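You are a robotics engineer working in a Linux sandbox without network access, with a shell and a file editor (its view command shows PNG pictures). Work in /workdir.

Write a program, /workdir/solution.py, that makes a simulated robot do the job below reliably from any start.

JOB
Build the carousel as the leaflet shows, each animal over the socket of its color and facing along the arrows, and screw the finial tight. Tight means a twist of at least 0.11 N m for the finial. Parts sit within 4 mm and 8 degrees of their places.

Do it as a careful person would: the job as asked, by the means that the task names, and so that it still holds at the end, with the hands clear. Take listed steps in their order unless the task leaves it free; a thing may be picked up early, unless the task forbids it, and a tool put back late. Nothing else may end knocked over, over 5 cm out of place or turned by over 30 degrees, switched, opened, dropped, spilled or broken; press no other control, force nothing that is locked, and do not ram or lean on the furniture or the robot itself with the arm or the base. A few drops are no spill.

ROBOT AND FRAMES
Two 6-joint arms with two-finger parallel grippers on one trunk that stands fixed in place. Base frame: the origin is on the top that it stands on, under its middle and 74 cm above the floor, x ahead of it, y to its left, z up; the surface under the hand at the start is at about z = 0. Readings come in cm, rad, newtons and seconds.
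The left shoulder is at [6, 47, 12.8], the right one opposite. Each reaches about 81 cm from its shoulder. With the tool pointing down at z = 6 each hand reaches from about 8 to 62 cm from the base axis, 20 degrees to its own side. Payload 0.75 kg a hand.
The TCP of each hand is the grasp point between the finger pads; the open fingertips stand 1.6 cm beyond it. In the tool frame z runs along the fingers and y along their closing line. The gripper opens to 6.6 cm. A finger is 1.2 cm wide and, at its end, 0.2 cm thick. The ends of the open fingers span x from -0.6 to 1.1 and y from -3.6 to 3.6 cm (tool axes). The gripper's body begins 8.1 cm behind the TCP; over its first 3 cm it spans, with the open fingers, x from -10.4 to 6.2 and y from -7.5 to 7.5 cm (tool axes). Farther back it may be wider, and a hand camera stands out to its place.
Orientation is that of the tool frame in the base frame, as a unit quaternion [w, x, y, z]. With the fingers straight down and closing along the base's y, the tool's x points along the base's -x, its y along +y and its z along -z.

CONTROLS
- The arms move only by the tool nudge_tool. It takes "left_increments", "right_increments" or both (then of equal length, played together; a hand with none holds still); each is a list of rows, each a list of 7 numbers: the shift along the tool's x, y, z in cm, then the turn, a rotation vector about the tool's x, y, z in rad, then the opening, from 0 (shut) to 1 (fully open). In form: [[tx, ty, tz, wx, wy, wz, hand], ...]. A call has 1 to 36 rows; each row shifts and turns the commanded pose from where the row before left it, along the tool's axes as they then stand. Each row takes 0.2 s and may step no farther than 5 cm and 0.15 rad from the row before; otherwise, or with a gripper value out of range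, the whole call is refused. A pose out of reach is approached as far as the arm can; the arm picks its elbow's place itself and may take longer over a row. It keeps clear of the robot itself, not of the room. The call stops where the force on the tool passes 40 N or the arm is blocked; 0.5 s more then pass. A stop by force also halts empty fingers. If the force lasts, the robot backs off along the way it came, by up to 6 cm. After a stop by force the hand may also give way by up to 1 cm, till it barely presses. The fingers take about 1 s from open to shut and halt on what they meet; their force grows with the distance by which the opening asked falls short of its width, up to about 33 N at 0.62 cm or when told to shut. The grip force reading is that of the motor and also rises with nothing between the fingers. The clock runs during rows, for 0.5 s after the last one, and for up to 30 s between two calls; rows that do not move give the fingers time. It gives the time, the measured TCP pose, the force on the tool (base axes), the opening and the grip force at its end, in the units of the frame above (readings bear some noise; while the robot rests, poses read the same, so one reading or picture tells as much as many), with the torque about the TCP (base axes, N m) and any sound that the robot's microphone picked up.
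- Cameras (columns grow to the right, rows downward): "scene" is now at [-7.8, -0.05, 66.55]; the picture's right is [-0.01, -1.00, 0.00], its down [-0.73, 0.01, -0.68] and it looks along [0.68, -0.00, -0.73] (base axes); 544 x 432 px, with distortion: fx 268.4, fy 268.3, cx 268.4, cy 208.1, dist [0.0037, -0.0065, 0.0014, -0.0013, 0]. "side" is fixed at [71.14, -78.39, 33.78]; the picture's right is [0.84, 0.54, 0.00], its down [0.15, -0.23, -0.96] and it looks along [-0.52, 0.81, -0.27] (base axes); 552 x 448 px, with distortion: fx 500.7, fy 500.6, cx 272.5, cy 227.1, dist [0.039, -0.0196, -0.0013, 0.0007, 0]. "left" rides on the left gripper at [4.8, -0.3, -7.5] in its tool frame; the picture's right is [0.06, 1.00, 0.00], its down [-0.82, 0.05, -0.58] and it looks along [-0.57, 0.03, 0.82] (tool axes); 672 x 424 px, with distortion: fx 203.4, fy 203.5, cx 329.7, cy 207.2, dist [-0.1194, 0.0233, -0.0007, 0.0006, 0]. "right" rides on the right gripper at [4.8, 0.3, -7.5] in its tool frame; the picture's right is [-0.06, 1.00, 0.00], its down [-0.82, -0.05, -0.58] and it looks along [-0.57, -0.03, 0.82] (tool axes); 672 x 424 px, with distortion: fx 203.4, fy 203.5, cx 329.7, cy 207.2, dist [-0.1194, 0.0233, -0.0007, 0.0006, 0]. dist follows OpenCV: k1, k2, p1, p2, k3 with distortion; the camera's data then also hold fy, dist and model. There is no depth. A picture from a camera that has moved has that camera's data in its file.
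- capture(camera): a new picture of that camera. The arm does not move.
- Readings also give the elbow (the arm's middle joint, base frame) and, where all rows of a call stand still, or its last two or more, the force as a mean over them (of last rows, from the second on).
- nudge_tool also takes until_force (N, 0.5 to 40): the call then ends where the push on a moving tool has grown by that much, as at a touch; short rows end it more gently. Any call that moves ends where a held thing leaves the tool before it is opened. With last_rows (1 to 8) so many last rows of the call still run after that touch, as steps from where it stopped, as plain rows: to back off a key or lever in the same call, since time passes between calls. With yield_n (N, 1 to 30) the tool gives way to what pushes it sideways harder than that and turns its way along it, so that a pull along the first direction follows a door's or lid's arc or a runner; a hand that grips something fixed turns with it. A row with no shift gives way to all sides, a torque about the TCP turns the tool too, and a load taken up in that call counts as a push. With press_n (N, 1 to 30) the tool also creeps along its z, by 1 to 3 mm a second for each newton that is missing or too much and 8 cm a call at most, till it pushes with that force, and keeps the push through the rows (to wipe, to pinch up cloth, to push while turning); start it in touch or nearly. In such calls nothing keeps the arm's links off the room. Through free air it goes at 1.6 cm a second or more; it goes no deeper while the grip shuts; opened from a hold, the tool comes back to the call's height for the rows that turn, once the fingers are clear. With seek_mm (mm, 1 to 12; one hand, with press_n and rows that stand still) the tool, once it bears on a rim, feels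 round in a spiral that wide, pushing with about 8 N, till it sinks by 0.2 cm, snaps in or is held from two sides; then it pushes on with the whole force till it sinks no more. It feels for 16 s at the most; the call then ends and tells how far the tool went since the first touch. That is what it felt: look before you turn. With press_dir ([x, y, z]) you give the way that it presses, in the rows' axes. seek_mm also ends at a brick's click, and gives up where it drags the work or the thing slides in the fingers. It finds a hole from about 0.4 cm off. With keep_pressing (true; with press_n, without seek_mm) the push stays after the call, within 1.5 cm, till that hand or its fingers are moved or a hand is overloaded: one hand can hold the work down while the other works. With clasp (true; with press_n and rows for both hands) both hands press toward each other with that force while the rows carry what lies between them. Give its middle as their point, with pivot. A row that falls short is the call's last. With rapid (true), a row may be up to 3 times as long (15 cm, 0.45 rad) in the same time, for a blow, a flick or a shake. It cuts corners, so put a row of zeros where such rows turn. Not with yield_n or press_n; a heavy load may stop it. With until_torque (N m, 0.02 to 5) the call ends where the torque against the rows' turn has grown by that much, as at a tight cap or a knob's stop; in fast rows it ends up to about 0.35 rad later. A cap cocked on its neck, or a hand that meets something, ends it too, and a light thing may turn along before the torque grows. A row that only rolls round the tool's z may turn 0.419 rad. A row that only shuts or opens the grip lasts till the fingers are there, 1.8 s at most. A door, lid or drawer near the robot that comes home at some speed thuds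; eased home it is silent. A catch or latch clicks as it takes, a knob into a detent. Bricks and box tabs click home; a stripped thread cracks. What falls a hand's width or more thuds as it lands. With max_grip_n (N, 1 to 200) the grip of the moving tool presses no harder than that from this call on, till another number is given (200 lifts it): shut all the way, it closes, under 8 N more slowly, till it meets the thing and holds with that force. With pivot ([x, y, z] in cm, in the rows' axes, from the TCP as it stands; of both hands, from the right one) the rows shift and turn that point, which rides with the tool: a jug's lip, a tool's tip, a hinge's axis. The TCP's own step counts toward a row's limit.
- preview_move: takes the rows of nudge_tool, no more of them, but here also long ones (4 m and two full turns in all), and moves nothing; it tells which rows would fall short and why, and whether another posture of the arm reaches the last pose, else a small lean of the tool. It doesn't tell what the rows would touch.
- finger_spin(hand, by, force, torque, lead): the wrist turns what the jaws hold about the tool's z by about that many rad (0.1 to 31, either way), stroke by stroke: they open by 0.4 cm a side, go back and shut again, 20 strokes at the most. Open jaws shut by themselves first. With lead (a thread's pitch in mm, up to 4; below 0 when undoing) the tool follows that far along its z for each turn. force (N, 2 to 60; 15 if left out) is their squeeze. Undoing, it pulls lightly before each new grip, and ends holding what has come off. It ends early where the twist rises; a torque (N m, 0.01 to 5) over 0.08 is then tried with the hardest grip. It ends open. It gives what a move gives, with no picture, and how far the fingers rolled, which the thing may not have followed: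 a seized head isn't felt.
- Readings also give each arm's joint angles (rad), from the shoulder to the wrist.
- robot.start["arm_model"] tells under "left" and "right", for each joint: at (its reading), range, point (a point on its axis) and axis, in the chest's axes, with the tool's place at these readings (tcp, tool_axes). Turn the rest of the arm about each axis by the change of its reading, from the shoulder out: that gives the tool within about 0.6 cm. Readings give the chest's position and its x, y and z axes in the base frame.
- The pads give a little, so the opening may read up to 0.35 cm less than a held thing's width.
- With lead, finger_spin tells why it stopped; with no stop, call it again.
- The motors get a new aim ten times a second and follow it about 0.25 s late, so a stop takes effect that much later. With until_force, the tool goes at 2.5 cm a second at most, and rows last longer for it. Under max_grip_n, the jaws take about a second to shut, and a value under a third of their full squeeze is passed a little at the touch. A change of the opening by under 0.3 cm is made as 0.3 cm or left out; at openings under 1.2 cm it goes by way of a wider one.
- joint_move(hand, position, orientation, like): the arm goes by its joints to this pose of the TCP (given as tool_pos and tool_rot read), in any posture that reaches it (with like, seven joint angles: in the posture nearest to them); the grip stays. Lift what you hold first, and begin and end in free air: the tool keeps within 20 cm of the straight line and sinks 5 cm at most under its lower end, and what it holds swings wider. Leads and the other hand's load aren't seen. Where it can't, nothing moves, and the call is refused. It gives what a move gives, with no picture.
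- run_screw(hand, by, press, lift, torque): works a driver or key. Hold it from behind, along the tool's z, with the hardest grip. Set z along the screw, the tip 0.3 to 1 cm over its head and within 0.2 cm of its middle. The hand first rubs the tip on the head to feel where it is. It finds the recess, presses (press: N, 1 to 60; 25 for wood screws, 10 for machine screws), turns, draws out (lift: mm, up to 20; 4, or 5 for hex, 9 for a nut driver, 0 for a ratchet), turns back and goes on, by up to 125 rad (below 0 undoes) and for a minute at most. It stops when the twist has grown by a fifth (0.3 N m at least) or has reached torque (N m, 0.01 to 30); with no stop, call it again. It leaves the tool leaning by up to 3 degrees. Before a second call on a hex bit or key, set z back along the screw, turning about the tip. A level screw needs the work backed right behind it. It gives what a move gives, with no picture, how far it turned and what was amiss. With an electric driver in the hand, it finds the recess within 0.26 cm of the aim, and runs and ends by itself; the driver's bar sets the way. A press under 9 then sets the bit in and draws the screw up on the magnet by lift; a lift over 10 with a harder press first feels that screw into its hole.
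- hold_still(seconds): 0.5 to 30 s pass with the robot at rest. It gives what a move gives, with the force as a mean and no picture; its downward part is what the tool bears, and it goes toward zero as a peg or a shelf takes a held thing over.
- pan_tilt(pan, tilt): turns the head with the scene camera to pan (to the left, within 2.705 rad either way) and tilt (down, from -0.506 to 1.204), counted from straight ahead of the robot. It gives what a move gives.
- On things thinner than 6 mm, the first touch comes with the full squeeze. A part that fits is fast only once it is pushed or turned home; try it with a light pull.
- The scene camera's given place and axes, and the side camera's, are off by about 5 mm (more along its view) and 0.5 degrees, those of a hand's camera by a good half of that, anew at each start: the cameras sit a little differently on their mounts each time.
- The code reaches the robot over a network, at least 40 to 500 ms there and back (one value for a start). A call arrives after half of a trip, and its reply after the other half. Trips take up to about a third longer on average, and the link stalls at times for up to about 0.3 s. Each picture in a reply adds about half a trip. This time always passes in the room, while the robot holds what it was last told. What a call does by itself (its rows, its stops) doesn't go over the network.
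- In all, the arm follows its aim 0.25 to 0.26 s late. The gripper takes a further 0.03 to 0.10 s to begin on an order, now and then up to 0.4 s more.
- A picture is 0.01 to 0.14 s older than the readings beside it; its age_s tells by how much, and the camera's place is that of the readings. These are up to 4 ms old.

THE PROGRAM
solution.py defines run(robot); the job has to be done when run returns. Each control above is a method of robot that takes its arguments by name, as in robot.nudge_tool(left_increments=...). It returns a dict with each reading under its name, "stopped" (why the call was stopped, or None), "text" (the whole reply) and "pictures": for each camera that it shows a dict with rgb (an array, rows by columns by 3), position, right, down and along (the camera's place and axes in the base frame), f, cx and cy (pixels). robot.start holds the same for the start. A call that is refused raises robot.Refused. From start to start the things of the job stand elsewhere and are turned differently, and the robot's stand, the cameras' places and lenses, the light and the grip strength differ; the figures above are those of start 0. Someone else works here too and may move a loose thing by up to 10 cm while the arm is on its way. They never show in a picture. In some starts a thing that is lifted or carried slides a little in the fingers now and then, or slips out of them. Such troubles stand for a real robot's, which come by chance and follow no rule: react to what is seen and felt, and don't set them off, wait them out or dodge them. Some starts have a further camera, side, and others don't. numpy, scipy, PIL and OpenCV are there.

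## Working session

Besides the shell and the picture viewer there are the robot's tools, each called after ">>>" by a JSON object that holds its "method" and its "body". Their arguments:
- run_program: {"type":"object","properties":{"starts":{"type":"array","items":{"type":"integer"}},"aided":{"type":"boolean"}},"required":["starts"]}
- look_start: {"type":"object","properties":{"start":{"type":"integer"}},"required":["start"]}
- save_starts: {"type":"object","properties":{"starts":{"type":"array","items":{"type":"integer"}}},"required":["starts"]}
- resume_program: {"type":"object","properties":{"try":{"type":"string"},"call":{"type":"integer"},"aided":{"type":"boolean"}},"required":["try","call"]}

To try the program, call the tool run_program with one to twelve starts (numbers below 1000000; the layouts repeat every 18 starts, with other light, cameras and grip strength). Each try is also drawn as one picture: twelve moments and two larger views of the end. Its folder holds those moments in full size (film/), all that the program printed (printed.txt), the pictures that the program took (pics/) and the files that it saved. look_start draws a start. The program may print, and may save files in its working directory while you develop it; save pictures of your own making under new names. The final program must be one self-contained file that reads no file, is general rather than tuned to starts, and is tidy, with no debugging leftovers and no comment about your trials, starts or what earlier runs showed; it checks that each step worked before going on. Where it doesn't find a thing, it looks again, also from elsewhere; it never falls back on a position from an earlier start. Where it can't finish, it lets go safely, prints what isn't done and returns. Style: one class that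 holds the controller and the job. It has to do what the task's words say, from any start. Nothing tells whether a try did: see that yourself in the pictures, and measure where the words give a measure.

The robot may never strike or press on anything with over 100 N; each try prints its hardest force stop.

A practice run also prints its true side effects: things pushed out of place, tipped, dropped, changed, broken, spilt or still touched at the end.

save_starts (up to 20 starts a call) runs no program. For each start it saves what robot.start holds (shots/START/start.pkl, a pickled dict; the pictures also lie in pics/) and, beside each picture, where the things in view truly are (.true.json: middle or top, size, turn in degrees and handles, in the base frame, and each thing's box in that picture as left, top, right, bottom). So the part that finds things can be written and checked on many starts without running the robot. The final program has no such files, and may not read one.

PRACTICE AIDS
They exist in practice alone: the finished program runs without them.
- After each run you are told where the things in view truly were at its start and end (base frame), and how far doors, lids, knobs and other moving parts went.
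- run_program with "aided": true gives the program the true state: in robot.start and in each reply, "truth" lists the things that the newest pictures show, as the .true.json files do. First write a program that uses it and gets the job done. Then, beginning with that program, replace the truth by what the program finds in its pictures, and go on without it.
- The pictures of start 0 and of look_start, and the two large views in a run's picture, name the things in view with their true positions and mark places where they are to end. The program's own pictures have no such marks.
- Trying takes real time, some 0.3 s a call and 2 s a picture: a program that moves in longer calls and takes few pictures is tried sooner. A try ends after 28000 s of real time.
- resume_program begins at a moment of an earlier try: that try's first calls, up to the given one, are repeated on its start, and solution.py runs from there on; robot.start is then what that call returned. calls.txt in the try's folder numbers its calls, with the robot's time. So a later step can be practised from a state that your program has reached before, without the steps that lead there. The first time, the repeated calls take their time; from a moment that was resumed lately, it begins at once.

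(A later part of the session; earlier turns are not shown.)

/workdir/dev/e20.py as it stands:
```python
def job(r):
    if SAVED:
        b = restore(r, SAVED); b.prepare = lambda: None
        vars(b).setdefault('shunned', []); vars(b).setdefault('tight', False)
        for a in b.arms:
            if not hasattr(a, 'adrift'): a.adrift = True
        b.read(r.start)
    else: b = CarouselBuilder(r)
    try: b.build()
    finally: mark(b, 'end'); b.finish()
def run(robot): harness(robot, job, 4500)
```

```bash
cd /workdir; wc -l src/*.py dev/e20.py; cat src/a_geom.py src/b_parts.py
```

```text
  133 src/a_geom.py
  232 src/b_parts.py
  374 src/c_vision.py
  337 src/d_motion.py
  188 src/e_find.py
  137 src/f_plan.py
  368 src/g_work.py
    8 src/z_run.py
   11 dev/e20.py
 1788 total
"""Builds the toy carousel with two arms, guided by the head and hand cameras.

Lengths are in cm and angles in rad. Poses are 4x4 matrices, alone or in stacks.
"""
from collections import Counter
from contextlib import suppress
from functools import cache
from itertools import chain, product
from types import SimpleNamespace

import cv2
import numpy as np
from scipy.optimize import least_squares
from scipy.spatial import ConvexHull
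from scipy.spatial.transform import Rotation

# ------------------------------------------------------------------ geometry

X, Y, Z = 0, 1, 2
DEG = np.pi / 180
UP = np.array([0.0, 0.0, 1.0])


def turn(axis, angle):
    angle = np.asarray(angle, float)
    pose = np.tile(np.eye(4), angle.shape + (1, 1))
    i, j = (axis + 1) % 3, (axis + 2) % 3
    pose[..., i, i] = pose[..., j, j] = np.cos(angle)
    pose[..., j, i] = np.sin(angle)
    pose[..., i, j] = -np.sin(angle)
    return pose


def shift(offset):
    offset = np.asarray(offset, float)
    pose = np.tile(np.eye(4), offset.shape[:-1] + (1, 1))
    pose[..., :3, 3] = offset
    return pose


def twist(step):
    """The pose given by a shift and a rotation vector."""
    pose = shift(step[:3])
    pose[:3, :3] = Rotation.from_rotvec(step[3:6]).as_matrix()
    return pose


def untwist(pose):
    return np.r_[pose[:3, 3], Rotation.from_matrix(pose[:3, :3]).as_rotvec()]


def inverse(pose):
    result = np.array(pose)
    result[..., :3, :3] = np.swapaxes(pose[..., :3, :3], -1, -2)
    result[..., :3, 3:] = -result[..., :3, :3] @ pose[..., :3, 3:]
    return result


def carry(pose, points):
    return np.asarray(points, float) @ np.swapaxes(pose[..., :3, :3], -1, -2) + pose[..., None, :3, 3]


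def spot_of(pose, point):
    return pose[..., :3, :3] @ np.asarray(point, float) + pose[..., :3, 3]


def length(vectors):
    return np.linalg.norm(vectors, axis=-1)


def unit(vectors):
    return vectors / (length(vectors)[..., None] + 1e-12)


def wrap(angle):
    return (angle + np.pi) % (2 * np.pi) - np.pi


def heading(vector):
    return np.arctan2(vector[..., 1], vector[..., 0])


def lean_of(pose):
    return np.arccos(np.clip(pose[..., 2, 2], -1, 1))


def aim(azimuth, tilt, roll=np.pi):
    """A tool pointing down, then tilted toward an azimuth. At roll pi the camera is on top."""
    return turn(Z, azimuth) @ turn(Y, np.pi - np.asarray(tilt)) @ turn(Z, roll)


# ---------------------------------------------------------------- kinematics

UPPER_ARM, FOREARM, HAND = (5.955, 0, 30), 30.0, 19.99
UPPER_LENGTH, UPPER_BEND = np.hypot(5.955, 30), np.arctan2(5.955, 30)
LOWEST = np.array([-3.05, -1.81, 0.035, -3.05, 0.12, -3.05])
HIGHEST = np.array([3.05, 1.22, 3.1, 3.05, 2.199, 3.05])
WRIST_REACH = 60.0
CAMERA_MOUNT = {"left": shift([4.75, -0.28, -7.54]) @ turn(Z, -3.46 * DEG) @ turn(Y, -35 * DEG) @ turn(Z, 90 * DEG),
                "right": shift([4.75, 0.28, -7.54]) @ turn(Z, 3.46 * DEG) @ turn(Y, -35 * DEG) @ turn(Z, 90 * DEG)}


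def forward(joints):
    """The tool's pose, counted from the shoulder."""
    q = np.moveaxis(joints, -1, 0)
    return (turn(Z, q[0]) @ turn(Y, q[1]) @ shift(UPPER_ARM) @ turn(Y, q[2]) @ shift(FOREARM * UP)
            @ turn(Z, q[3]) @ turn(Y, q[4]) @ turn(Z, q[5]) @ shift(HAND * UP))


def bend(radius, height):
    """Shoulder and elbow angles that bring the wrist to a radius and a height."""
    cosine = (radius ** 2 + height ** 2 - UPPER_LENGTH ** 2 - FOREARM ** 2) / (2 * UPPER_LENGTH * FOREARM)
    elbow = np.arccos(np.clip(cosine, -1, 1))
    inner = np.arctan2(FOREARM * np.sin(elbow), UPPER_LENGTH + FOREARM * np.cos(elbow))
    return np.arctan2(radius, height) - inner - UPPER_BEND, elbow + UPPER_BEND


def unbend(joints):
    """The wrist's radius and height."""
    upper, fore = joints[..., 1] + UPPER_BEND, joints[..., 1] + joints[..., 2]
    return UPPER_LENGTH * np.sin(upper) + FOREARM * np.sin(fore), UPPER_LENGTH * np.cos(upper) + FOREARM * np.cos(fore)


def backward(pose):
    """Joint angles for a tool pose counted from the shoulder; a pose out of reach stretches the arm."""
    wrist = spot_of(pose, -HAND * UP)
    waist = heading(wrist)
    shoulder, elbow = bend(length(wrist[..., :2]), wrist[..., 2])
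    rest = inverse(turn(Z, waist) @ turn(Y, shoulder + elbow)) @ pose
    return np.stack([waist, shoulder, elbow, heading(rest[..., :3, 2]), lean_of(rest),
                     np.arctan2(rest[..., 2, 1], -rest[..., 2, 0])], -1)


# ------------------------------------------------------------------- the kit
# The world's origin lies on the table under the mast, with the axes of the work board.
# A part's origin is the lower end of its bore, with z along the bore and x toward an animal's nose.

BOARD_TOP, BASE_TOP, MAST_TOP = 1.2, 3.4, 20.3
SOCKET_CIRCLE, SOCKET_FLOOR, SOCKET_TOP, BORE = 5.8, 0.8, 2.2, 0.475
SOCKET_PAINTS = ("blue", "pink", "green", "yellow")


def lathe(profile, middle=(0, 0, 0), sides=28):
    """The corners of a convex turned piece, from (radius, height) pairs."""
    angles = np.arange(sides) * 2 * np.pi / sides
    return np.array([(r * np.cos(a), r * np.sin(a), z) for r, z in profile for a in angles]) + middle


def barrel(radius, height, chamfer, sides=28):
    return lathe([(radius - chamfer, 0), (radius, chamfer), (radius, height - chamfer), (radius - chamfer, height)], sides=sides)


def slab(profile, thickness=1.6):
    return np.array([(x, y, z) for x, z in profile for y in (-thickness / 2, thickness / 2)])


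def block(low, high):
    return np.array(list(product(*zip(low, high))), float)


def solid(corners, rounded=False, pose=np.eye(4)):
    """The box or upright cylinder around some corners, for keeping clear of them."""
    low, high = corners.min(0), corners.max(0)
    return SimpleNamespace(pose=pose @ shift((low + high) / 2), half=(high - low) / 2, rounded=rounded)


def rim(paint, height, facing, middle=(0, 0, 0), radius=BORE, beyond=None):
    """The edge of a bore that opens upward (facing 1) or downward (-1); `beyond` is the height of its other end."""
    ring = lathe([(radius, 0)], middle, 24)
    return SimpleNamespace(paint=paint, facing=facing, points=ring + np.outer(height, UP),
                           beyond=None if beyond is None else ring + np.outer(beyond, UP))


def through(paint, height):
    """Both edges of a bore that runs right through a part."""
    return [rim(paint, 0, -1, beyond=height), rim(paint, height, 1, beyond=0)]


def make_shape(name, coats, grips=(), rims=(), rounded=True, two_ended=False, patch=None, count=1):
    """`coats` lists the convex pieces by paint; a grip is a width, its middle, its direction and a cost."""
    pieces = [piece for coat in coats.values() for piece in coat]
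    corners = np.concatenate(pieces)
    return SimpleNamespace(name=name, count=count, area=ConvexHull(corners).area / 4 if grips else 0,
                           coats=coats, patch=patch or next(iter(coats)), pieces=pieces, corners=corners,
                           middle=(corners.min(0) + corners.max(0)) / 2, height=corners[:, 2].max(),
                           radius=length(corners[:, :2]).max(), grips=grips, rims=rims, rounded=rounded,
                           two_ended=two_ended)


def across(width, heights):
    """Grips across the bore, the better the earlier."""
    return [(width, (0, 0, height), np.eye(4), 0.15 * k) for k, height in enumerate(heights)]


def spool(name, paint, radius, height, chamfer, heights, **traits):
    return make_shape(name, {paint: [barrel(radius, height, chamfer)]}, across(2 * radius, heights),
                      through(paint, height), two_ended=True, **traits)


def animal(name, paint, profile, pieces, ends):
    """A figure sawn to a profile; `ends` are pairs of profile points by which it can be taken while it lies flat."""
    profile, grips = np.array(profile), across(1.6, (1.5, 2.0))
    for first, second in np.array(ends):
        (x, z), (dx, dz) = (first + second) / 2, second - first
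        grips.append((np.hypot(dx, dz), (x, 0, z), turn(Y, -np.arctan2(dz, dx)) @ turn(Z, np.pi / 2), 2.5))
    back = profile[(np.abs(profile[:, 0]) < 1.3) & (profile[:, 1] > 2) & (profile[:, 1] < 3.1)]
    top = np.interp(lathe([(BORE, 0)], sides=24)[:, 0], *back[back[:, 0].argsort()].T)
    return make_shape(name, {paint: [slab(profile[list(piece)]) for piece in pieces]}, grips,
                      through(paint, top), rounded=False)


def socket_spot(paint):
    return spot_of(turn(Z, SOCKET_PAINTS.index(paint) * np.pi / 2), (SOCKET_CIRCLE, 0, 0))


BOARD = make_shape("board", {"board": [block((-12, -42, BOARD_TOP), (19, 42, BOARD_TOP))]})
BASE = make_shape("base", {"purple": [lathe([(8.5, BOARD_TOP), (8.5, 2.6), (1.6, BASE_TOP)], sides=64)]})
MAST = make_shape("mast", {"steel": [lathe([(0.4, BASE_TOP), (0.4, 19.6), (0.3, MAST_TOP)])]})
WASHER = spool("washer", "brass", 1.6, 0.4, 0.08, (0.2,), patch="yellow")
PLATFORM = make_shape("platform", {"wood": [barrel(8.2, SOCKET_FLOOR, 0.1, 64), lathe([(1.4, SOCKET_FLOOR), (1.4, 3.0)])],
                                   **{paint: [lathe([(1.0, SOCKET_FLOOR), (1.0, SOCKET_TOP)], socket_spot(paint))]
                                      for paint in SOCKET_PAINTS}}, across(2.8, (2.1,)),
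                      [*through("wood", 3.0), *(rim(paint, SOCKET_TOP, 1, socket_spot(paint), 0.42) for paint in SOCKET_PAINTS)])
SOCKETS = {paint: make_shape("socket", {paint: [lathe([(1.0, SOCKET_FLOOR), (1.0, SOCKET_TOP)])]},
                             rims=[rim(paint, SOCKET_TOP, 1, radius=0.42)]) for paint in SOCKET_PAINTS}
TEAL_DRUM = spool("teal drum", "teal", 1.5, 3.6, 0.15, (1.8, 2.6, 1.0))
YELLOW_DRUM = spool("yellow drum", "yellow", 1.5, 3.6, 0.15, (1.8, 2.6, 1.0))
POLE = make_shape("pole", {"white": [barrel(0.4, 9.2, 0.1)]}, across(0.8, (6.0, 7.5, 4.6)), two_ended=True, count=4)
SHORT_BEAD = spool("short bead", "red", 0.95, 1.2, 0.25, (0.6, 0.85), count=2)
LONG_BEAD = spool("long bead", "purple", 0.95, 2.8, 0.2, (1.4, 2.0), count=2)
CANOPY = make_shape("canopy", {"striped": [lathe([(8.8, 0), (8.8, 0.85), (1.3, 2.6)], sides=48)],
                               "red": [lathe([(1.3, 2.6), (1.3, 4.2)])]},
                    across(2.6, (3.5, 3.8)), through("red", 4.2), patch="red")
RING = spool("crown ring", "blue", 1.4, 1.2, 0.2, (0.6, 0.85))
FINIAL = make_shape("finial", {"orange": [lathe([(0.92, 0), (1.33, 0.35), (1.45, 1.0), (1.46, 1.5), (1.32, 2.0),
                                                 (1.04, 2.4), (0.65, 2.65), (0.2, 2.8)])]},
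                    across(2.9, (1.3,)), [rim("orange", 0, -1, radius=0.43)])
RABBIT = animal("rabbit", "pink",
                [(-1.8, 0), (1.55, 0), (1.7, 1.3), (2.45, 1.55), (2.5, 2.0), (2.2, 2.35), (1.9, 2.65), (1.55, 3.8), (1.1, 3.8),
                 (1.0, 2.65), (0.6, 2.2), (-0.8, 2.35), (-1.65, 1.75), (-2.1, 1.2), (-2.6, 1.1), (-2.6, 0.6), (-2.05, 0.5)],
                [(0, 1, 2, 10, 11, 12, 13, 16), (2, 3, 4, 5, 6, 9, 10), (6, 7, 8, 9), (13, 14, 15, 16)],
                [((-2.6, 1.3), (2.5, 1.3)), ((-0.3, 0), (-0.3, 2.35))])
DUCK = animal("duck", "yellow",
              [(-1.6, 0), (1.4, 0), (2.1, 0.65), (2.05, 1.45), (1.65, 2.05), (2.05, 2.55), (2.55, 2.75), (2.05, 3.1), (1.85, 3.5),
               (1.2, 3.7), (0.7, 3.3), (0.75, 2.15), (-1.25, 2.1), (-2.3, 2.5), (-2.55, 2.5), (-2.35, 0.8)],
              [(0, 1, 2, 3, 4, 11, 12, 15), (4, 5, 7, 8, 9, 10, 11), (5, 6, 7), (12, 13, 14, 15)],
              [((-2.55, 2.4), (2.55, 2.4)), ((-0.4, 0), (-0.4, 2.15))])
WHALE = animal("whale", "blue",
               [(-1.0, 0), (1.95, 0), (2.6, 0.6), (2.55, 1.75), (1.95, 2.55), (0.8, 2.75), (-0.65, 2.25), (-1.4, 1.6), (-1.75, 2.05),
                (-1.4, 2.9), (-2.05, 2.8), (-2.55, 3.0), (-2.45, 2.05), (-2.05, 0.65)],
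               [(0, 1, 2, 3, 4, 5, 6, 7, 13), (7, 8, 12, 13), (8, 10, 11, 12), (8, 9, 10)],
               [((-2.55, 1.8), (2.6, 1.8)), ((0.9, 0), (0.9, 2.75))])
SNAIL = animal("snail", "green",
               [(-2.35, 0), (1.85, 0), (2.25, 0.45), (2.25, 1.6), (2.65, 1.95), (2.45, 2.45), (1.7, 2.55), (1.45, 2.05), (1.5, 1.05),
                (1.2, 0.85), (1.0, 2.1), (0.4, 2.9), (-0.5, 3.05), (-1.45, 2.55), (-1.8, 1.55), (-1.65, 0.45)],
               [(9, 10, 11, 12, 13, 14, 15), (0, 1, 2, 8, 9, 15), (2, 3, 7, 8), (3, 4, 5, 6, 7)],
               [((-1.8, 1.8), (2.65, 1.8)), ((-0.3, 0), (-0.3, 3.05))])
SMALL_PARTS = (WASHER, TEAL_DRUM, YELLOW_DRUM, SHORT_BEAD, LONG_BEAD, RABBIT, DUCK, SNAIL, WHALE, RING, FINIAL)
PARTS = (*SMALL_PARTS, PLATFORM, CANOPY, POLE)
LEAFLET = carry(shift([20.8, 0, 0]) @ turn(Y, -60 * DEG), list(product(np.linspace(0, 30, 7), np.linspace(-21, 22, 9), (-0.5, 0))))
WASHER_SPOT = (-8.5, 12.5, 2.0)
RACK_SPOTS = [(x, 36.5, BOARD_TOP) for x in (-5.5, 0.5, 6.5, 12.5)]
FLOORS = [solid(block((-99, -99, -9), (99, 99, 0))), solid(block((-12, -42, -1), (19, 42, BOARD_TOP)))]
FIXTURES = [solid(lathe([(8.5, 0), (8.5, 2.9)]), True), solid(lathe([(5, 0), (5, BASE_TOP)]), True), solid(MAST.corners, True),
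            solid(block((-7.6, 35.3, 0), (14.6, 37.7, 3.2))), solid(block((-9.1, 10.2, 0), (-7.9, 14.8, 2.0))),
            solid(block((0, -21, -0.5), (30, 22, 0)), pose=shift([20.8, 0, 0]) @ turn(Y, -60 * DEG)),
            *(solid(block((8.3, -2, 0), (9.6, 2, 2.2)), pose=turn(Z, k * np.pi / 2 + np.pi / 4)) for k in range(4))]

# ---------------------------------------------------------------- the gripper

# sections of a finger: z, x from and to, y from and to (counted from half the opening)
FINGER = np.array([(-8.0, -2.5, 2.8, 0.7, 3.0), (-6.0, -2.5, 2.8, 0.7, 2.6), (-4.0, -1.9, 2.1, 0.55, 1.8),
                   (-2.0, -1.25, 1.6, 0.3, 1.1), (0.0, -0.6, 1.1, 0.05, 0.4), (1.6, -0.25, 0.9, 0.0, 0.22)])
WIDEST = 6.6


def finger_balls():
    balls = []
    for z in (1.48, 0.9, 0.3, -0.4, -1.2, -2.1, -3.1, -4.2, -5.5, -7.0):
        back, front, inner, outer = (np.interp(z, FINGER[:, 0], FINGER[:, k]) for k in range(1, 5))
        radius = (outer - inner) / 2
        count = 3 if z > 0.5 else 4
        balls += [(x, inner + radius, z, radius) for x in np.linspace(back + radius, front - radius, count)]
    return np.array(balls)


FINGER_BALLS = finger_balls()
BODY_BALLS = np.array([(x, y, -9.8, 2.1) for x in (-1.6, 1.6) for y in np.linspace(-6.1, 6.1, 6)]
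                      + [(4.8, y, z, 1.6) for y in (-0.4, 0.4) for z in (-7.7, -9.5)]
                      + [(x, y, z, 1.6) for x in (-7, -10.1) for y in (-1.1, 1.1) for z in (-10.5, -12.6)]
                      + [(-4.5, 0, -12, 2.5)] + [(0, 0, z, 4.2) for z in (-13, -16.5, -20)])


def hand_balls(opening):
    """Balls (x, y, z, radius) that cover the gripper."""
    finger = FINGER_BALLS + [0, opening / 2, 0, 0]
    return np.concatenate([finger, finger * [1, -1, 1, 1], BODY_BALLS])


def finger_pieces(opening):
    rings = [np.array([(x, y + opening / 2, z) for x in (back, front) for y in (inner, outer)])
             for z, back, front, inner, outer in FINGER]
    return [np.concatenate(pair) * [1, side, 1] for pair in zip(rings, rings[1:]) for side in (1, -1)]


def distance(solids, points, horizon=9.0):
    """How far points are from the solids, up to a horizon."""
    flat = points.reshape(-1, 3)
    nearest = np.full(len(flat), horizon)
    low, high = flat.min(0, initial=np.inf), flat.max(0, initial=-np.inf)
    for body in solids:
        middle, extent = body.pose[:3, 3], np.abs(body.pose[:3, :3]) @ body.half + horizon
        if np.all((middle + extent > low) & (middle - extent < high)):
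            near = np.flatnonzero(np.abs(flat[:, 1] - middle[1]) < extent[1])
            near = near[(np.abs(flat[near, 0] - middle[0]) < extent[0]) & (np.abs(flat[near, 2] - middle[2]) < extent[2])]
            local = np.abs((flat[near] - middle) @ body.pose[:3, :3])
            gaps = np.c_[length(local[:, :2]), local[:, 2]] - body.half[::2] if body.rounded else local - body.half
            nearest[near] = np.minimum(nearest[near], length(np.maximum(gaps, 0)) + np.minimum(gaps.max(1), 0))
    return nearest.reshape(points.shape[:-1])


# points between the pads (x and z of the tool), each with its cost
PINCHES = ((0.35, 1.0, 0.0), (0.3, 0.35, 0.1), (0.35, 1.25, 0.5), (0.05, 1.4, 2.5), (0.6, 1.4, 2.5))
SLACK = 1.3  # how much wider than a part the fingers open


@cache
def holds_of(name):
    """The ways to hold a part: its pose in the tool's frame, the width held, a cost, and a cost for threading it so."""
    shape = next(shape for shape in PARTS if shape.name == name)
    tilts = np.arange(-90, 90, 7.5) * DEG if shape.two_ended else np.arange(-180, 180, 7.5) * DEG
    sides = np.arange(24) * 15 * DEG if shape is PLATFORM else (0,) if shape.rounded else (0, np.pi)
    hulls = [ConvexHull(piece).equations for piece in shape.pieces]
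    found = []
    for (width, middle, way, cost), (x, z, extra), side in product(shape.grips, PINCHES[:5 if shape is WASHER else 3], sides):
        tools, balls = shift(middle) @ way @ aim(side, tilts) @ shift([-x, 0, -z]), hand_balls(width + 0.2)
        points = carry(tools, balls[:, :3])
        gaps = np.min([(points @ hull[:, :3].T + hull[:, 3]).max(2) for hull in hulls], 0) - balls[:, 3]
        for tool in tools[np.all(gaps > np.where(balls[:, 2] < -8, 0.5, 0.0), 1)]:
            slant = np.arccos(unit(spot_of(tool, (4.75, 0, -7.54)))[2]) / DEG
            found.append((inverse(tool), width, cost + extra, ((slant - 10) / 12) ** 2 if slant < 42 else np.inf))
    return SimpleNamespace(**dict(zip(("poses", "widths", "costs", "threading"), map(np.array, zip(*found)))))


def twins(shape):
    """The turns of a part that leave it the same."""
    if not shape.rounded or shape is PLATFORM:
        return np.eye(4)[None]
    spins = turn(Z, np.arange(24) * 15 * DEG)
    return np.r_[spins, shift(shape.height * UP) @ turn(Y, np.pi) @ spins] if shape.two_ended else spins


def misplacement(shape, pose, seat):
    """How far a part is from a seat: sideways, upward, and by what angle."""
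    gap = spot_of(pose, shape.middle) - spot_of(seat, shape.middle)
    if not shape.rounded:
        angle = length(untwist(inverse(seat) @ pose)[3:])
    else:
        angle = np.arccos(min(1.0, abs(pose[2, 2]))) if shape.two_ended else lean_of(pose)
    return length(gap[:2]), gap[2], angle


def sits(shape, pose, seat):
    aside, above, angle = misplacement(shape, pose, seat)
    return aside < 0.7 and above < 0.6 and angle < (8 if shape.rounded else 5) * DEG
```

```bash
cd /workdir; cat src/c_vision.py
```

```text
# -------------------------------------------------------------------- vision

# hue, half its range, least saturation, least brightness
PAINTS = {"purple": (270, 26, 0.28, 0.10), "blue": (219, 16, 0.42, 0.14), "teal": (182, 20, 0.38, 0.13),
          "green": (125, 32, 0.28, 0.10), "yellow": (48, 15, 0.52, 0.20), "orange": (23, 11, 0.58, 0.22),
          "red": (0, 13, 0.48, 0.15), "pink": (332, 19, 0.30, 0.22), "wood": (35, 13, 0.32, 0.25)}
BOARD_COLOR = np.array([0.38, 0.405, 0.435])


def ramp(value):
    return np.clip(0.5 + value, 0, 1)


def picture_pose(picture):
    left, _, right = np.linalg.svd(np.stack([picture["right"], picture["down"], picture["along"]], 1))
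    pose = shift(picture["position"])
    pose[:3, :3] = left @ right
    return pose


def make_view(picture, pose, gain):
    """A white-balanced picture with its camera's pose; `free` marks the pixels that nothing hides."""
    rgb = picture["rgb"] / np.float32(255)
    rgb *= np.float32(gain) + rgb ** 3 * np.float32(gain.mean() - gain)  # highlights carry less of the cast
    return SimpleNamespace(rgb=rgb, hsv=cv2.cvtColor(cv2.GaussianBlur(rgb, (0, 0), 0.6), cv2.COLOR_RGB2HSV),
                           picture=picture, pose=pose, free=np.ones(rgb.shape[:2], bool), paints={},
                           focal=np.array([picture["f"], picture.get("fy", picture["f"])]),
                           middle=np.array([picture["cx"], picture["cy"]]),
                           lens=np.array(picture.get("dist", np.zeros(5)), float))


def pixels(view, points):
    """Where points given in the camera's axes show in the picture."""
    depth = np.maximum(points[..., 2], 1e-3)
    x, y = points[..., 0] / depth, points[..., 1] / depth
    k1, k2, p1, p2, k3 = view.lens
    square = np.minimum(x * x + y * y, 6)
    scale = 1 + square * (k1 + square * (k2 + square * k3))
    return view.middle + view.focal * np.stack([x * scale + 2 * p1 * x * y + p2 * (square + 2 * x * x),
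                                                y * scale + 2 * p2 * x * y + p1 * (square + 2 * y * y)], -1)


def project(view, points):
    return pixels(view, carry(inverse(view.pose), points))


def sight(view, spots):
    """Lines of sight through pixels, in the camera's axes and at depth one."""
    flat = ((np.asarray(spots, float) - view.middle) / view.focal).reshape(-1, 1, 2)
    flat = cv2.undistortPointsIter(flat, np.eye(3), view.lens, None, None, (3, 30, 1e-9))[:, 0]
    return np.c_[flat, np.ones(len(flat))]


def ground(view, spots, height):
    """The points at a height that show in these pixels."""
    rays, eye = sight(view, spots) @ view.pose[:3, :3].T, view.pose[:3, 3]
    return eye + rays * (height - eye[2]) / np.minimum(rays[:, 2:], -1e-3)


def paint_map(view, paint):
    """How much each pixel looks like a paint, from 0 to 1."""
    if paint not in view.paints:
        hue, saturation, value = np.moveaxis(view.hsv, 2, 0)
        if paint == "steel":
            match = np.ones(value.shape)
        elif paint == "board":
            match = ramp((view.rgb[..., 2] - view.rgb[..., 0]) / (value + 0.05) / 0.08) * ramp((0.42 - saturation) / 0.1)
        elif paint == "white":
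            match = ramp((value - 0.15) / 0.1) * ramp((0.28 - saturation) / 0.1)
        elif paint == "brass":
            glint = ramp((value - 0.55) / 0.1) * ramp((saturation - 0.15) / 0.08) * ramp((11 - np.abs(hue - 57)) / 4)
            match = np.max([paint_map(view, "yellow"), glint, view.picture["rgb"].min(2) > 245], 0)
        elif paint == "striped":
            match = np.maximum(paint_map(view, "red"), ramp((value - 0.5) / 0.15) * ramp((0.16 - saturation) / 0.08))
        else:
            middle, span, vivid, bright = PAINTS[paint]
            match = (ramp((span - np.abs((hue - middle + 180) % 360 - 180)) / 6)
                     * ramp((saturation - vivid) / 0.12) * ramp((value - bright) / 0.08))
        view.paints[paint] = match.astype(np.float32)
    return view.paints[paint]


def read_mask(mask, spots, border=4):
    """A mask's values at pixels; false near and beyond the picture's border."""
    spots = np.rint(spots)
    inside = np.all((spots >= border) & (spots < np.array(mask.shape[::-1]) - border), -1)
    inside[inside] = mask[spots[inside][:, 1].astype(int), spots[inside][:, 0].astype(int)] > 0
    return inside


def widen(mask, reach):
    disc = cv2.getStructuringElement(cv2.MORPH_ELLIPSE, (2 * reach + 1, 2 * reach + 1))
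    return cv2.dilate(mask.astype(np.uint8), disc) > 0


def outline(view, corners, spacing):
    """Points along the outline of a convex piece, and the outline's direction at each, in the camera's axes."""
    ahead = corners[corners[:, 2] > 0.3]
    if len(ahead) < 3:
        return np.zeros((0, 3)), np.zeros((0, 3))
    starts = ahead[cv2.convexHull(np.float32(ahead[:, :2] / ahead[:, 2:]), returnPoints=False)[:, 0]]
    ends = np.roll(starts, -1, 0)
    spans = np.minimum(length(pixels(view, ends) - pixels(view, starts)), 900) + 1e-6
    bounds = np.r_[0, np.cumsum(spans)]
    count = int(np.clip(bounds[-1] / spacing, 10, 300))
    marks = (np.arange(count) + 0.5) / count * bounds[-1]
    edge = np.searchsorted(bounds, marks) - 1
    share = (marks - bounds[edge]) / spans[edge]
    share = share * starts[edge, 2] / (share * starts[edge, 2] + (1 - share) * ends[edge, 2])
    along = (ends - starts)[edge]
    return starts[edge] + share[:, None] * along, unit(along)


def fill(mask, spots):
    if len(spots):
        cv2.fillPoly(mask, [np.int32(np.clip(spots, -4000, 4000) * 8)], 1, shift=3)


def silhouette(view, pieces, pose):
    """The pixels that convex pieces at a pose cover."""
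    mask = np.zeros(view.free.shape, np.uint8)
    seen = inverse(view.pose) @ pose
    for corners in pieces:
        fill(mask, pixels(view, outline(view, carry(seen, corners), 2)[0]))
    return mask > 0


def find_edges(view, spots, normals, paint, reach, shade):
    """How far along each normal an edge lies, in pixels, and whether there is one.

    At the edge the paint ends (shade 0) or falls into shade (1), or the shade ends (-1).
    """
    steps = np.arange(-reach - 3, reach + 3.1, 0.5)
    grid = np.float32(spots[:, None] + steps[:, None] * normals[:, None])
    colors = cv2.remap(view.rgb, grid, None, cv2.INTER_CUBIC)
    middle = np.arange(6, len(steps) - 6)
    change = colors[:, middle - 1] - colors[:, middle + 1]
    slope = np.maximum(change.sum(2) * 0.6 * shade, 0) if shade else length(change)
    score = slope / (slope + 0.1) * np.exp(-0.5 * (steps[middle] / (reach + 1)) ** 2)
    match = cv2.remap(paint_map(view, paint), grid, None, cv2.INTER_LINEAR)
    match = (match + np.roll(match, 1, 1) + np.roll(match, -1, 1)) / 3
    if shade >= 0:
        score *= match[:, middle - 3]
    if shade <= 0 and paint not in ("white", "steel"):
        score *= 1 - match[:, middle + 4]
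    best = middle[score.argmax(1)]
    across = colors[np.arange(len(best))[:, None], best[:, None] + np.arange(-4, 5)]
    step = across[:, 0] - across[:, -1]
    contrast = np.sum(step ** 2, 1) + 1e-6
    cover = np.clip(np.sum((across - across[:, -1:]) * step[:, None], 2) / contrast[:, None], -0.2, 1.2)
    offsets = steps[best] - 2.25 + 0.5 * cover.sum(1)
    return offsets, (score.max(1) > 0.12) & (np.abs(offsets - steps[best]) < 1.1) & (contrast > 0.005)


def leeway(eye, points, ring):
    """How far inside the other end of a bore the lines from an eye through points pass."""
    hits = eye + (points - eye) * (ring[:, 2:].mean() - eye[2]) / (points[:, 2:] - eye[2] + 1e-9)
    return BORE - length(hits[:, :2])


def contours(view, shape, seen):
    """A shape's visible outlines and bore rims: points in the camera's axes, their pixels, normals, paint and kind."""
    curves = []
    for paint, pieces in shape.coats.items():
        outlines, covered = [outline(view, carry(seen, corners), 3) for corners in pieces], None
        if len(pieces) > 1:
            covered = np.zeros(view.free.shape, np.uint8)
            for points, _ in outlines:
                fill(covered, pixels(view, points))
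        curves.append((*(np.concatenate(part) for part in zip(*outlines)), paint, covered, 0))
    eye = inverse(seen)[:3, 3]
    for bore in shape.rims:
        if bore.facing * unit(eye - bore.points.mean(0))[2] > 0.4:
            along = bore.facing * unit(np.roll(bore.points, -1, 0) - np.roll(bore.points, 1, 0)) @ seen[:3, :3].T
            edges = [(bore.points, np.ones(len(along), bool), 1)]
            if bore.beyond is not None:
                near, far = leeway(eye, bore.points, bore.beyond), leeway(eye, bore.beyond, bore.points)
                edges = [(bore.points, near < -0.13, 1), (bore.points, near > 0, 0),
                         (bore.beyond, far > 0.1, -1), (bore.beyond, (far > 0) & (far <= 0.1), 0)]
            curves += [(carry(seen, points[chosen]), along[chosen], bore.paint, None, shade) for points, chosen, shade in edges]
    for points, along, paint, covered, shade in curves:
        spots = pixels(view, points)
        tangents = unit(pixels(view, points + 1e-3 * along) - spots)
        normals = np.stack([tangents[:, 1], -tangents[:, 0]], 1)
        usable = read_mask(view.free, spots) & (length(points) < 2.4 * points[:, 2])
        if covered is not None:
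            usable &= ~read_mask(covered, spots + 1.8 * normals)
        if usable.any():
            yield points[usable], spots[usable], normals[usable], paint, shade


def match_contour(view, shape, seen, reach):
    """Pairs points on a shape's contour with edges in the picture; `seen` is its pose in the camera's axes."""
    found, tried = [(np.zeros((0, 3)), np.zeros((0, 2)), np.zeros(0))], 0
    for points, spots, normals, paint, shade in contours(view, shape, seen):
        offsets, good = find_edges(view, spots, normals, paint, reach, shade)
        found.append((carry(inverse(seen), points[good]), normals[good], (np.sum(spots * normals, 1) + offsets)[good]))
        tried += len(points)
    return *(np.concatenate(f) for f in zip(*found)), tried


def align(pairs, place, spread, reaches, start=None):
    """Fits parameters so that contours lie on the pictures' edges.

    `pairs` lists (view, shape); `place(parameters)` gives each shape's pose in its camera's axes;
    `spread` tells how far from zero each parameter is expected. Returns the parameters and the
    share of the visible contour that lies on an edge.
    """
    spread = np.asarray(spread, float)
    values = np.zeros(len(spread)) if start is None else np.array(start, float)
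    share = 0.0
    for reach in reaches:
        matches = [match_contour(view, shape, seen, reach) for (view, shape), seen in zip(pairs, place(values))]

        def misses(trial):
            return np.concatenate([np.sum(pixels(view, carry(seen, points)) * normals, 1) - edges
                                   for (view, _), seen, (points, normals, edges, _) in zip(pairs, place(trial), matches)])

        miss = misses(values)
        slopes = np.stack([(misses(values + 1e-4 * step) - miss) / 1e-4 for step in np.eye(len(values))], 1)
        for _ in range(3):
            weights = 1 / (1 + (4 * miss / reach) ** 2) / max(1, reach / 2)
            change = np.linalg.solve(slopes.T @ (slopes * weights[:, None]) + np.diag(spread ** -2),
                                     -slopes.T @ (miss * weights) - values / spread ** 2)
            values, miss = values + change, miss + slopes @ change
        share = np.sum(np.exp(-miss ** 2)) / max(12, sum(match[3] for match in matches))
    return values, share


def fit_pose(views, shape, pose, spread, reaches=(6, 4, 3, 2, 2), pivot=None):
    """Refines a shape's pose; `spread` holds shifts along, then turns about the axes of `pivot`."""
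    pivot = shift(spot_of(pose, shape.middle)) if pivot is None else pivot
    eyes, local = [inverse(view.pose) @ pivot for view in views], inverse(pivot) @ pose

    def place(step):
        moved = twist(step) @ local
        return [eye @ moved for eye in eyes]

    step, share = align([(view, shape) for view in views], place, spread, reaches)
    return pivot @ twist(step) @ local, share


def best_fit(view, shape, poses, spread, reaches=(6, 4, 3, 2, 2), pivot=None, enough=0.7):
    """The best fit from several guesses, the likeliest first, and its score from 0 to 1."""
    best = (poses[0], 0.0)
    for k, pose in enumerate(poses):
        pose, share = fit_pose([view], shape, pose, spread, reaches, pivot)
        score = share * min(1.0, 1.15 * coverage(view, shape, pose)[1])
        if score > best[1] + 0.08 * (k > 0):
            best = (pose, score)
        if best[1] > enough:
            break
    return best


def find_blobs(view, paint, least, allowed=True, bridge=0):
    """Masks of the connected patches of a paint, largest first; gaps up to twice `bridge` are closed."""
    painted = ~widen(~widen((paint_map(view, paint) > 0.5) & allowed, int(bridge)), int(bridge))
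    count, labels, stats, _ = cv2.connectedComponentsWithStats(np.uint8(painted & view.free & allowed))
    areas = stats[:, cv2.CC_STAT_AREA]
    return [labels == k for k in sorted(range(1, count), key=lambda k: -areas[k])[:12] if areas[k] >= least]


def centroid(mask):
    return np.argwhere(mask).mean(0)[::-1]


def nearest_blob(view, paint, spot, size):
    """The patch of a paint that best passes for a thing of a size near a spot, or None."""
    scale = view.focal[0] / length(spot - view.pose[:3, 3])
    middle = project(view, [spot])[0]
    blobs = [(length(centroid(blob) - middle) / scale + 0.5 * abs(np.log(blob.sum() / (size * scale) ** 2)), k, blob)
             for k, blob in enumerate(find_blobs(view, paint, 0.12 * (size * scale) ** 2, bridge=size * scale / 25))]
    return min(blobs)[2] if blobs and min(blobs)[0] < 3.5 + size / 4 else None


def tangent_planes(view, blob):
    """Planes through the camera that touch a patch all round, as normals and offsets."""
    rim = np.argwhere(widen(blob, 1) & ~blob)[:, ::-1]
    rays = unit(sight(view, rim) @ view.pose[:3, :3].T)
    middle = unit(rays.mean(0))
    across = unit(np.cross(middle, view.pose[:3, 1]))
    ways = carry(turn(Z, np.arange(24) * 15 * DEG), [(1, 0, 0)])[:, 0, :2] @ np.array([across, np.cross(middle, across)])
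    reaches = rays @ ways.T / (rays @ middle)[:, None]
    normals = unit(ways - (reaches.max(0) - 0.5 / view.focal[0])[:, None] * middle)
    normals = normals[read_mask(view.free, rim[reaches.argmax(0)])]
    return normals, normals @ view.pose[:3, 3]


def attitudes(shape):
    """Orientations that cover all the ways in which a part may stand, lie or lean."""
    if shape.radius > 5:
        return np.eye(4)[None]
    rings = [(lean, max(1, round(np.sin(lean * DEG) * 28))) for lean in range(0, 91 if shape.two_ended else 181, 15)]
    axes = np.concatenate([turn(Z, np.arange(count) * 2 * np.pi / count) @ turn(Y, lean * DEG) for lean, count in rings])
    spins = turn(Z, np.arange(1 if shape.rounded else 24) * 15 * DEG)
    return (axes[:, None] @ spins).reshape(-1, 4, 4)


def agreement(views, blobs, shape, pose):
    """How well a shape's silhouettes match the patches, from 0 to 1."""
    shares = []
    for view, blob in zip(views, blobs):
        drawn = silhouette(view, shape.pieces, pose) & view.free
        patch = np.zeros(blob.shape, np.uint8)
        cv2.drawContours(patch, cv2.findContours(np.uint8(blob), cv2.RETR_EXTERNAL, cv2.CHAIN_APPROX_SIMPLE)[0], -1, 1, -1)
        shares.append(np.sum(drawn & (patch > 0)) / np.sum(drawn | (patch > 0)))
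    return np.mean(shares)


def coverage(view, shape, pose):
    """The share of a shape's silhouette that is in plain view, and the share of that which bears its paints."""
    drawn = silhouette(view, shape.pieces, pose)
    visible = drawn & view.free
    painted = np.max([paint_map(view, paint)[visible] for paint in shape.coats], 0)
    return visible.sum() / max(1, drawn.sum()), painted.sum() / max(1, visible.sum())


def turn_to_sockets(views, pose):
    """Turns the platform's pose until its sockets lie on their colors."""
    poses = pose @ turn(Z, np.arange(180) * 2 * DEG)
    votes = np.zeros(len(poses))
    for view, paint in product(views, SOCKET_PAINTS):
        spots = carry(poses, lathe([(0.7, SOCKET_TOP)], socket_spot(paint), 8))
        votes += read_mask(paint_map(view, paint) > 0.5, project(view, spots)).sum(1)
    return poses[votes.argmax()]


def locate(views, shape, spot):
    """A part's pose near a spot, in whatever attitude, and how well it explains the views (0 to 1)."""
    size = np.prod(np.ptp(shape.corners, axis=0)) ** (1 / 3) if shape.radius < 5 else 1.4 * shape.radius
    found = [(view, nearest_blob(view, "brass" if shape is WASHER else shape.patch, spot, size)) for view in views]
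    views, blobs = [view for view, blob in found if blob is not None], [blob for _, blob in found if blob is not None]
    if len(views) < 2:
        return None, 0.0
    normals, offsets = (np.concatenate(part) for part in zip(*map(tangent_planes, views, blobs)))
    if len(normals) < 16:
        return None, 0.0
    turned = attitudes(shape)
    goals = offsets - np.array([(corners @ normals.T).max(0) for corners in carry(turned, shape.corners - shape.middle)])
    weights = np.ones(goals.shape)
    for _ in range(4):
        weighted = weights[..., None] * normals
        middles = np.linalg.solve(np.swapaxes(weighted, 1, 2) @ normals + 1e-3 * np.eye(3),
                                  (np.sum(weighted * goals[..., None], 1) + 1e-3 * spot)[..., None])[..., 0]
        weights = 1 / (1 + ((middles @ normals.T - goals) / 0.15) ** 2)
    misfit, best = -np.log(weights).mean(1), (None, 0.0)
    for _ in range(4 if shape.rounded else 10):
        k = misfit.argmin()
        if np.isinf(misfit[k]):
            break
        pose = shift(middles[k]) @ turned[k] @ shift(-shape.middle)
        if shape is PLATFORM:
            pose = turn_to_sockets(views, pose)
        pose, share = fit_pose(views, shape, pose, [0.5] * 3 + [0.3] * 3, (6, 4, 3, 2, 2))
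        fit = coverage(views[0], shape, pose)[1] if shape.radius > 5 else agreement(views, blobs, shape, pose)
        best = max(best, (pose, (fit + share) / 2), key=lambda option: option[1])
        likeness = np.einsum("nij,ij->nj", turned[:, :3, :3], turned[k, :3, :3])
        misfit[(likeness[:, 2] if shape.rounded else likeness.min(1)) > np.cos(25 * DEG)] = np.inf
    return best


def settle(views, shape, pose):
    """Takes a part that nearly stands or lies flat to do so, where the views bear that out."""
    middle, ways = spot_of(pose, shape.middle), pose[:3, :3].T
    ups = [ways[2], -ways[2], *([unit(UP - ways[2] * ways[2, 2])] if shape.rounded else [ways[1], -ways[1]])]
    up = max(ups, key=lambda way: way[2])
    if up[2] < np.cos(9 * DEG):
        return pose
    level = shift(middle) @ twist(np.r_[0, 0, 0, np.cross(up, UP)]) @ shift(-middle) @ pose
    level, share = fit_pose(views, shape, level, [0.3, 0.3, 0.3, 1e-4, 1e-4, 0.2], (3, 2, 2))
    return level if share > 0.85 * fit_pose(views, shape, pose, [1e-4] * 6, (2,))[1] else pose
```

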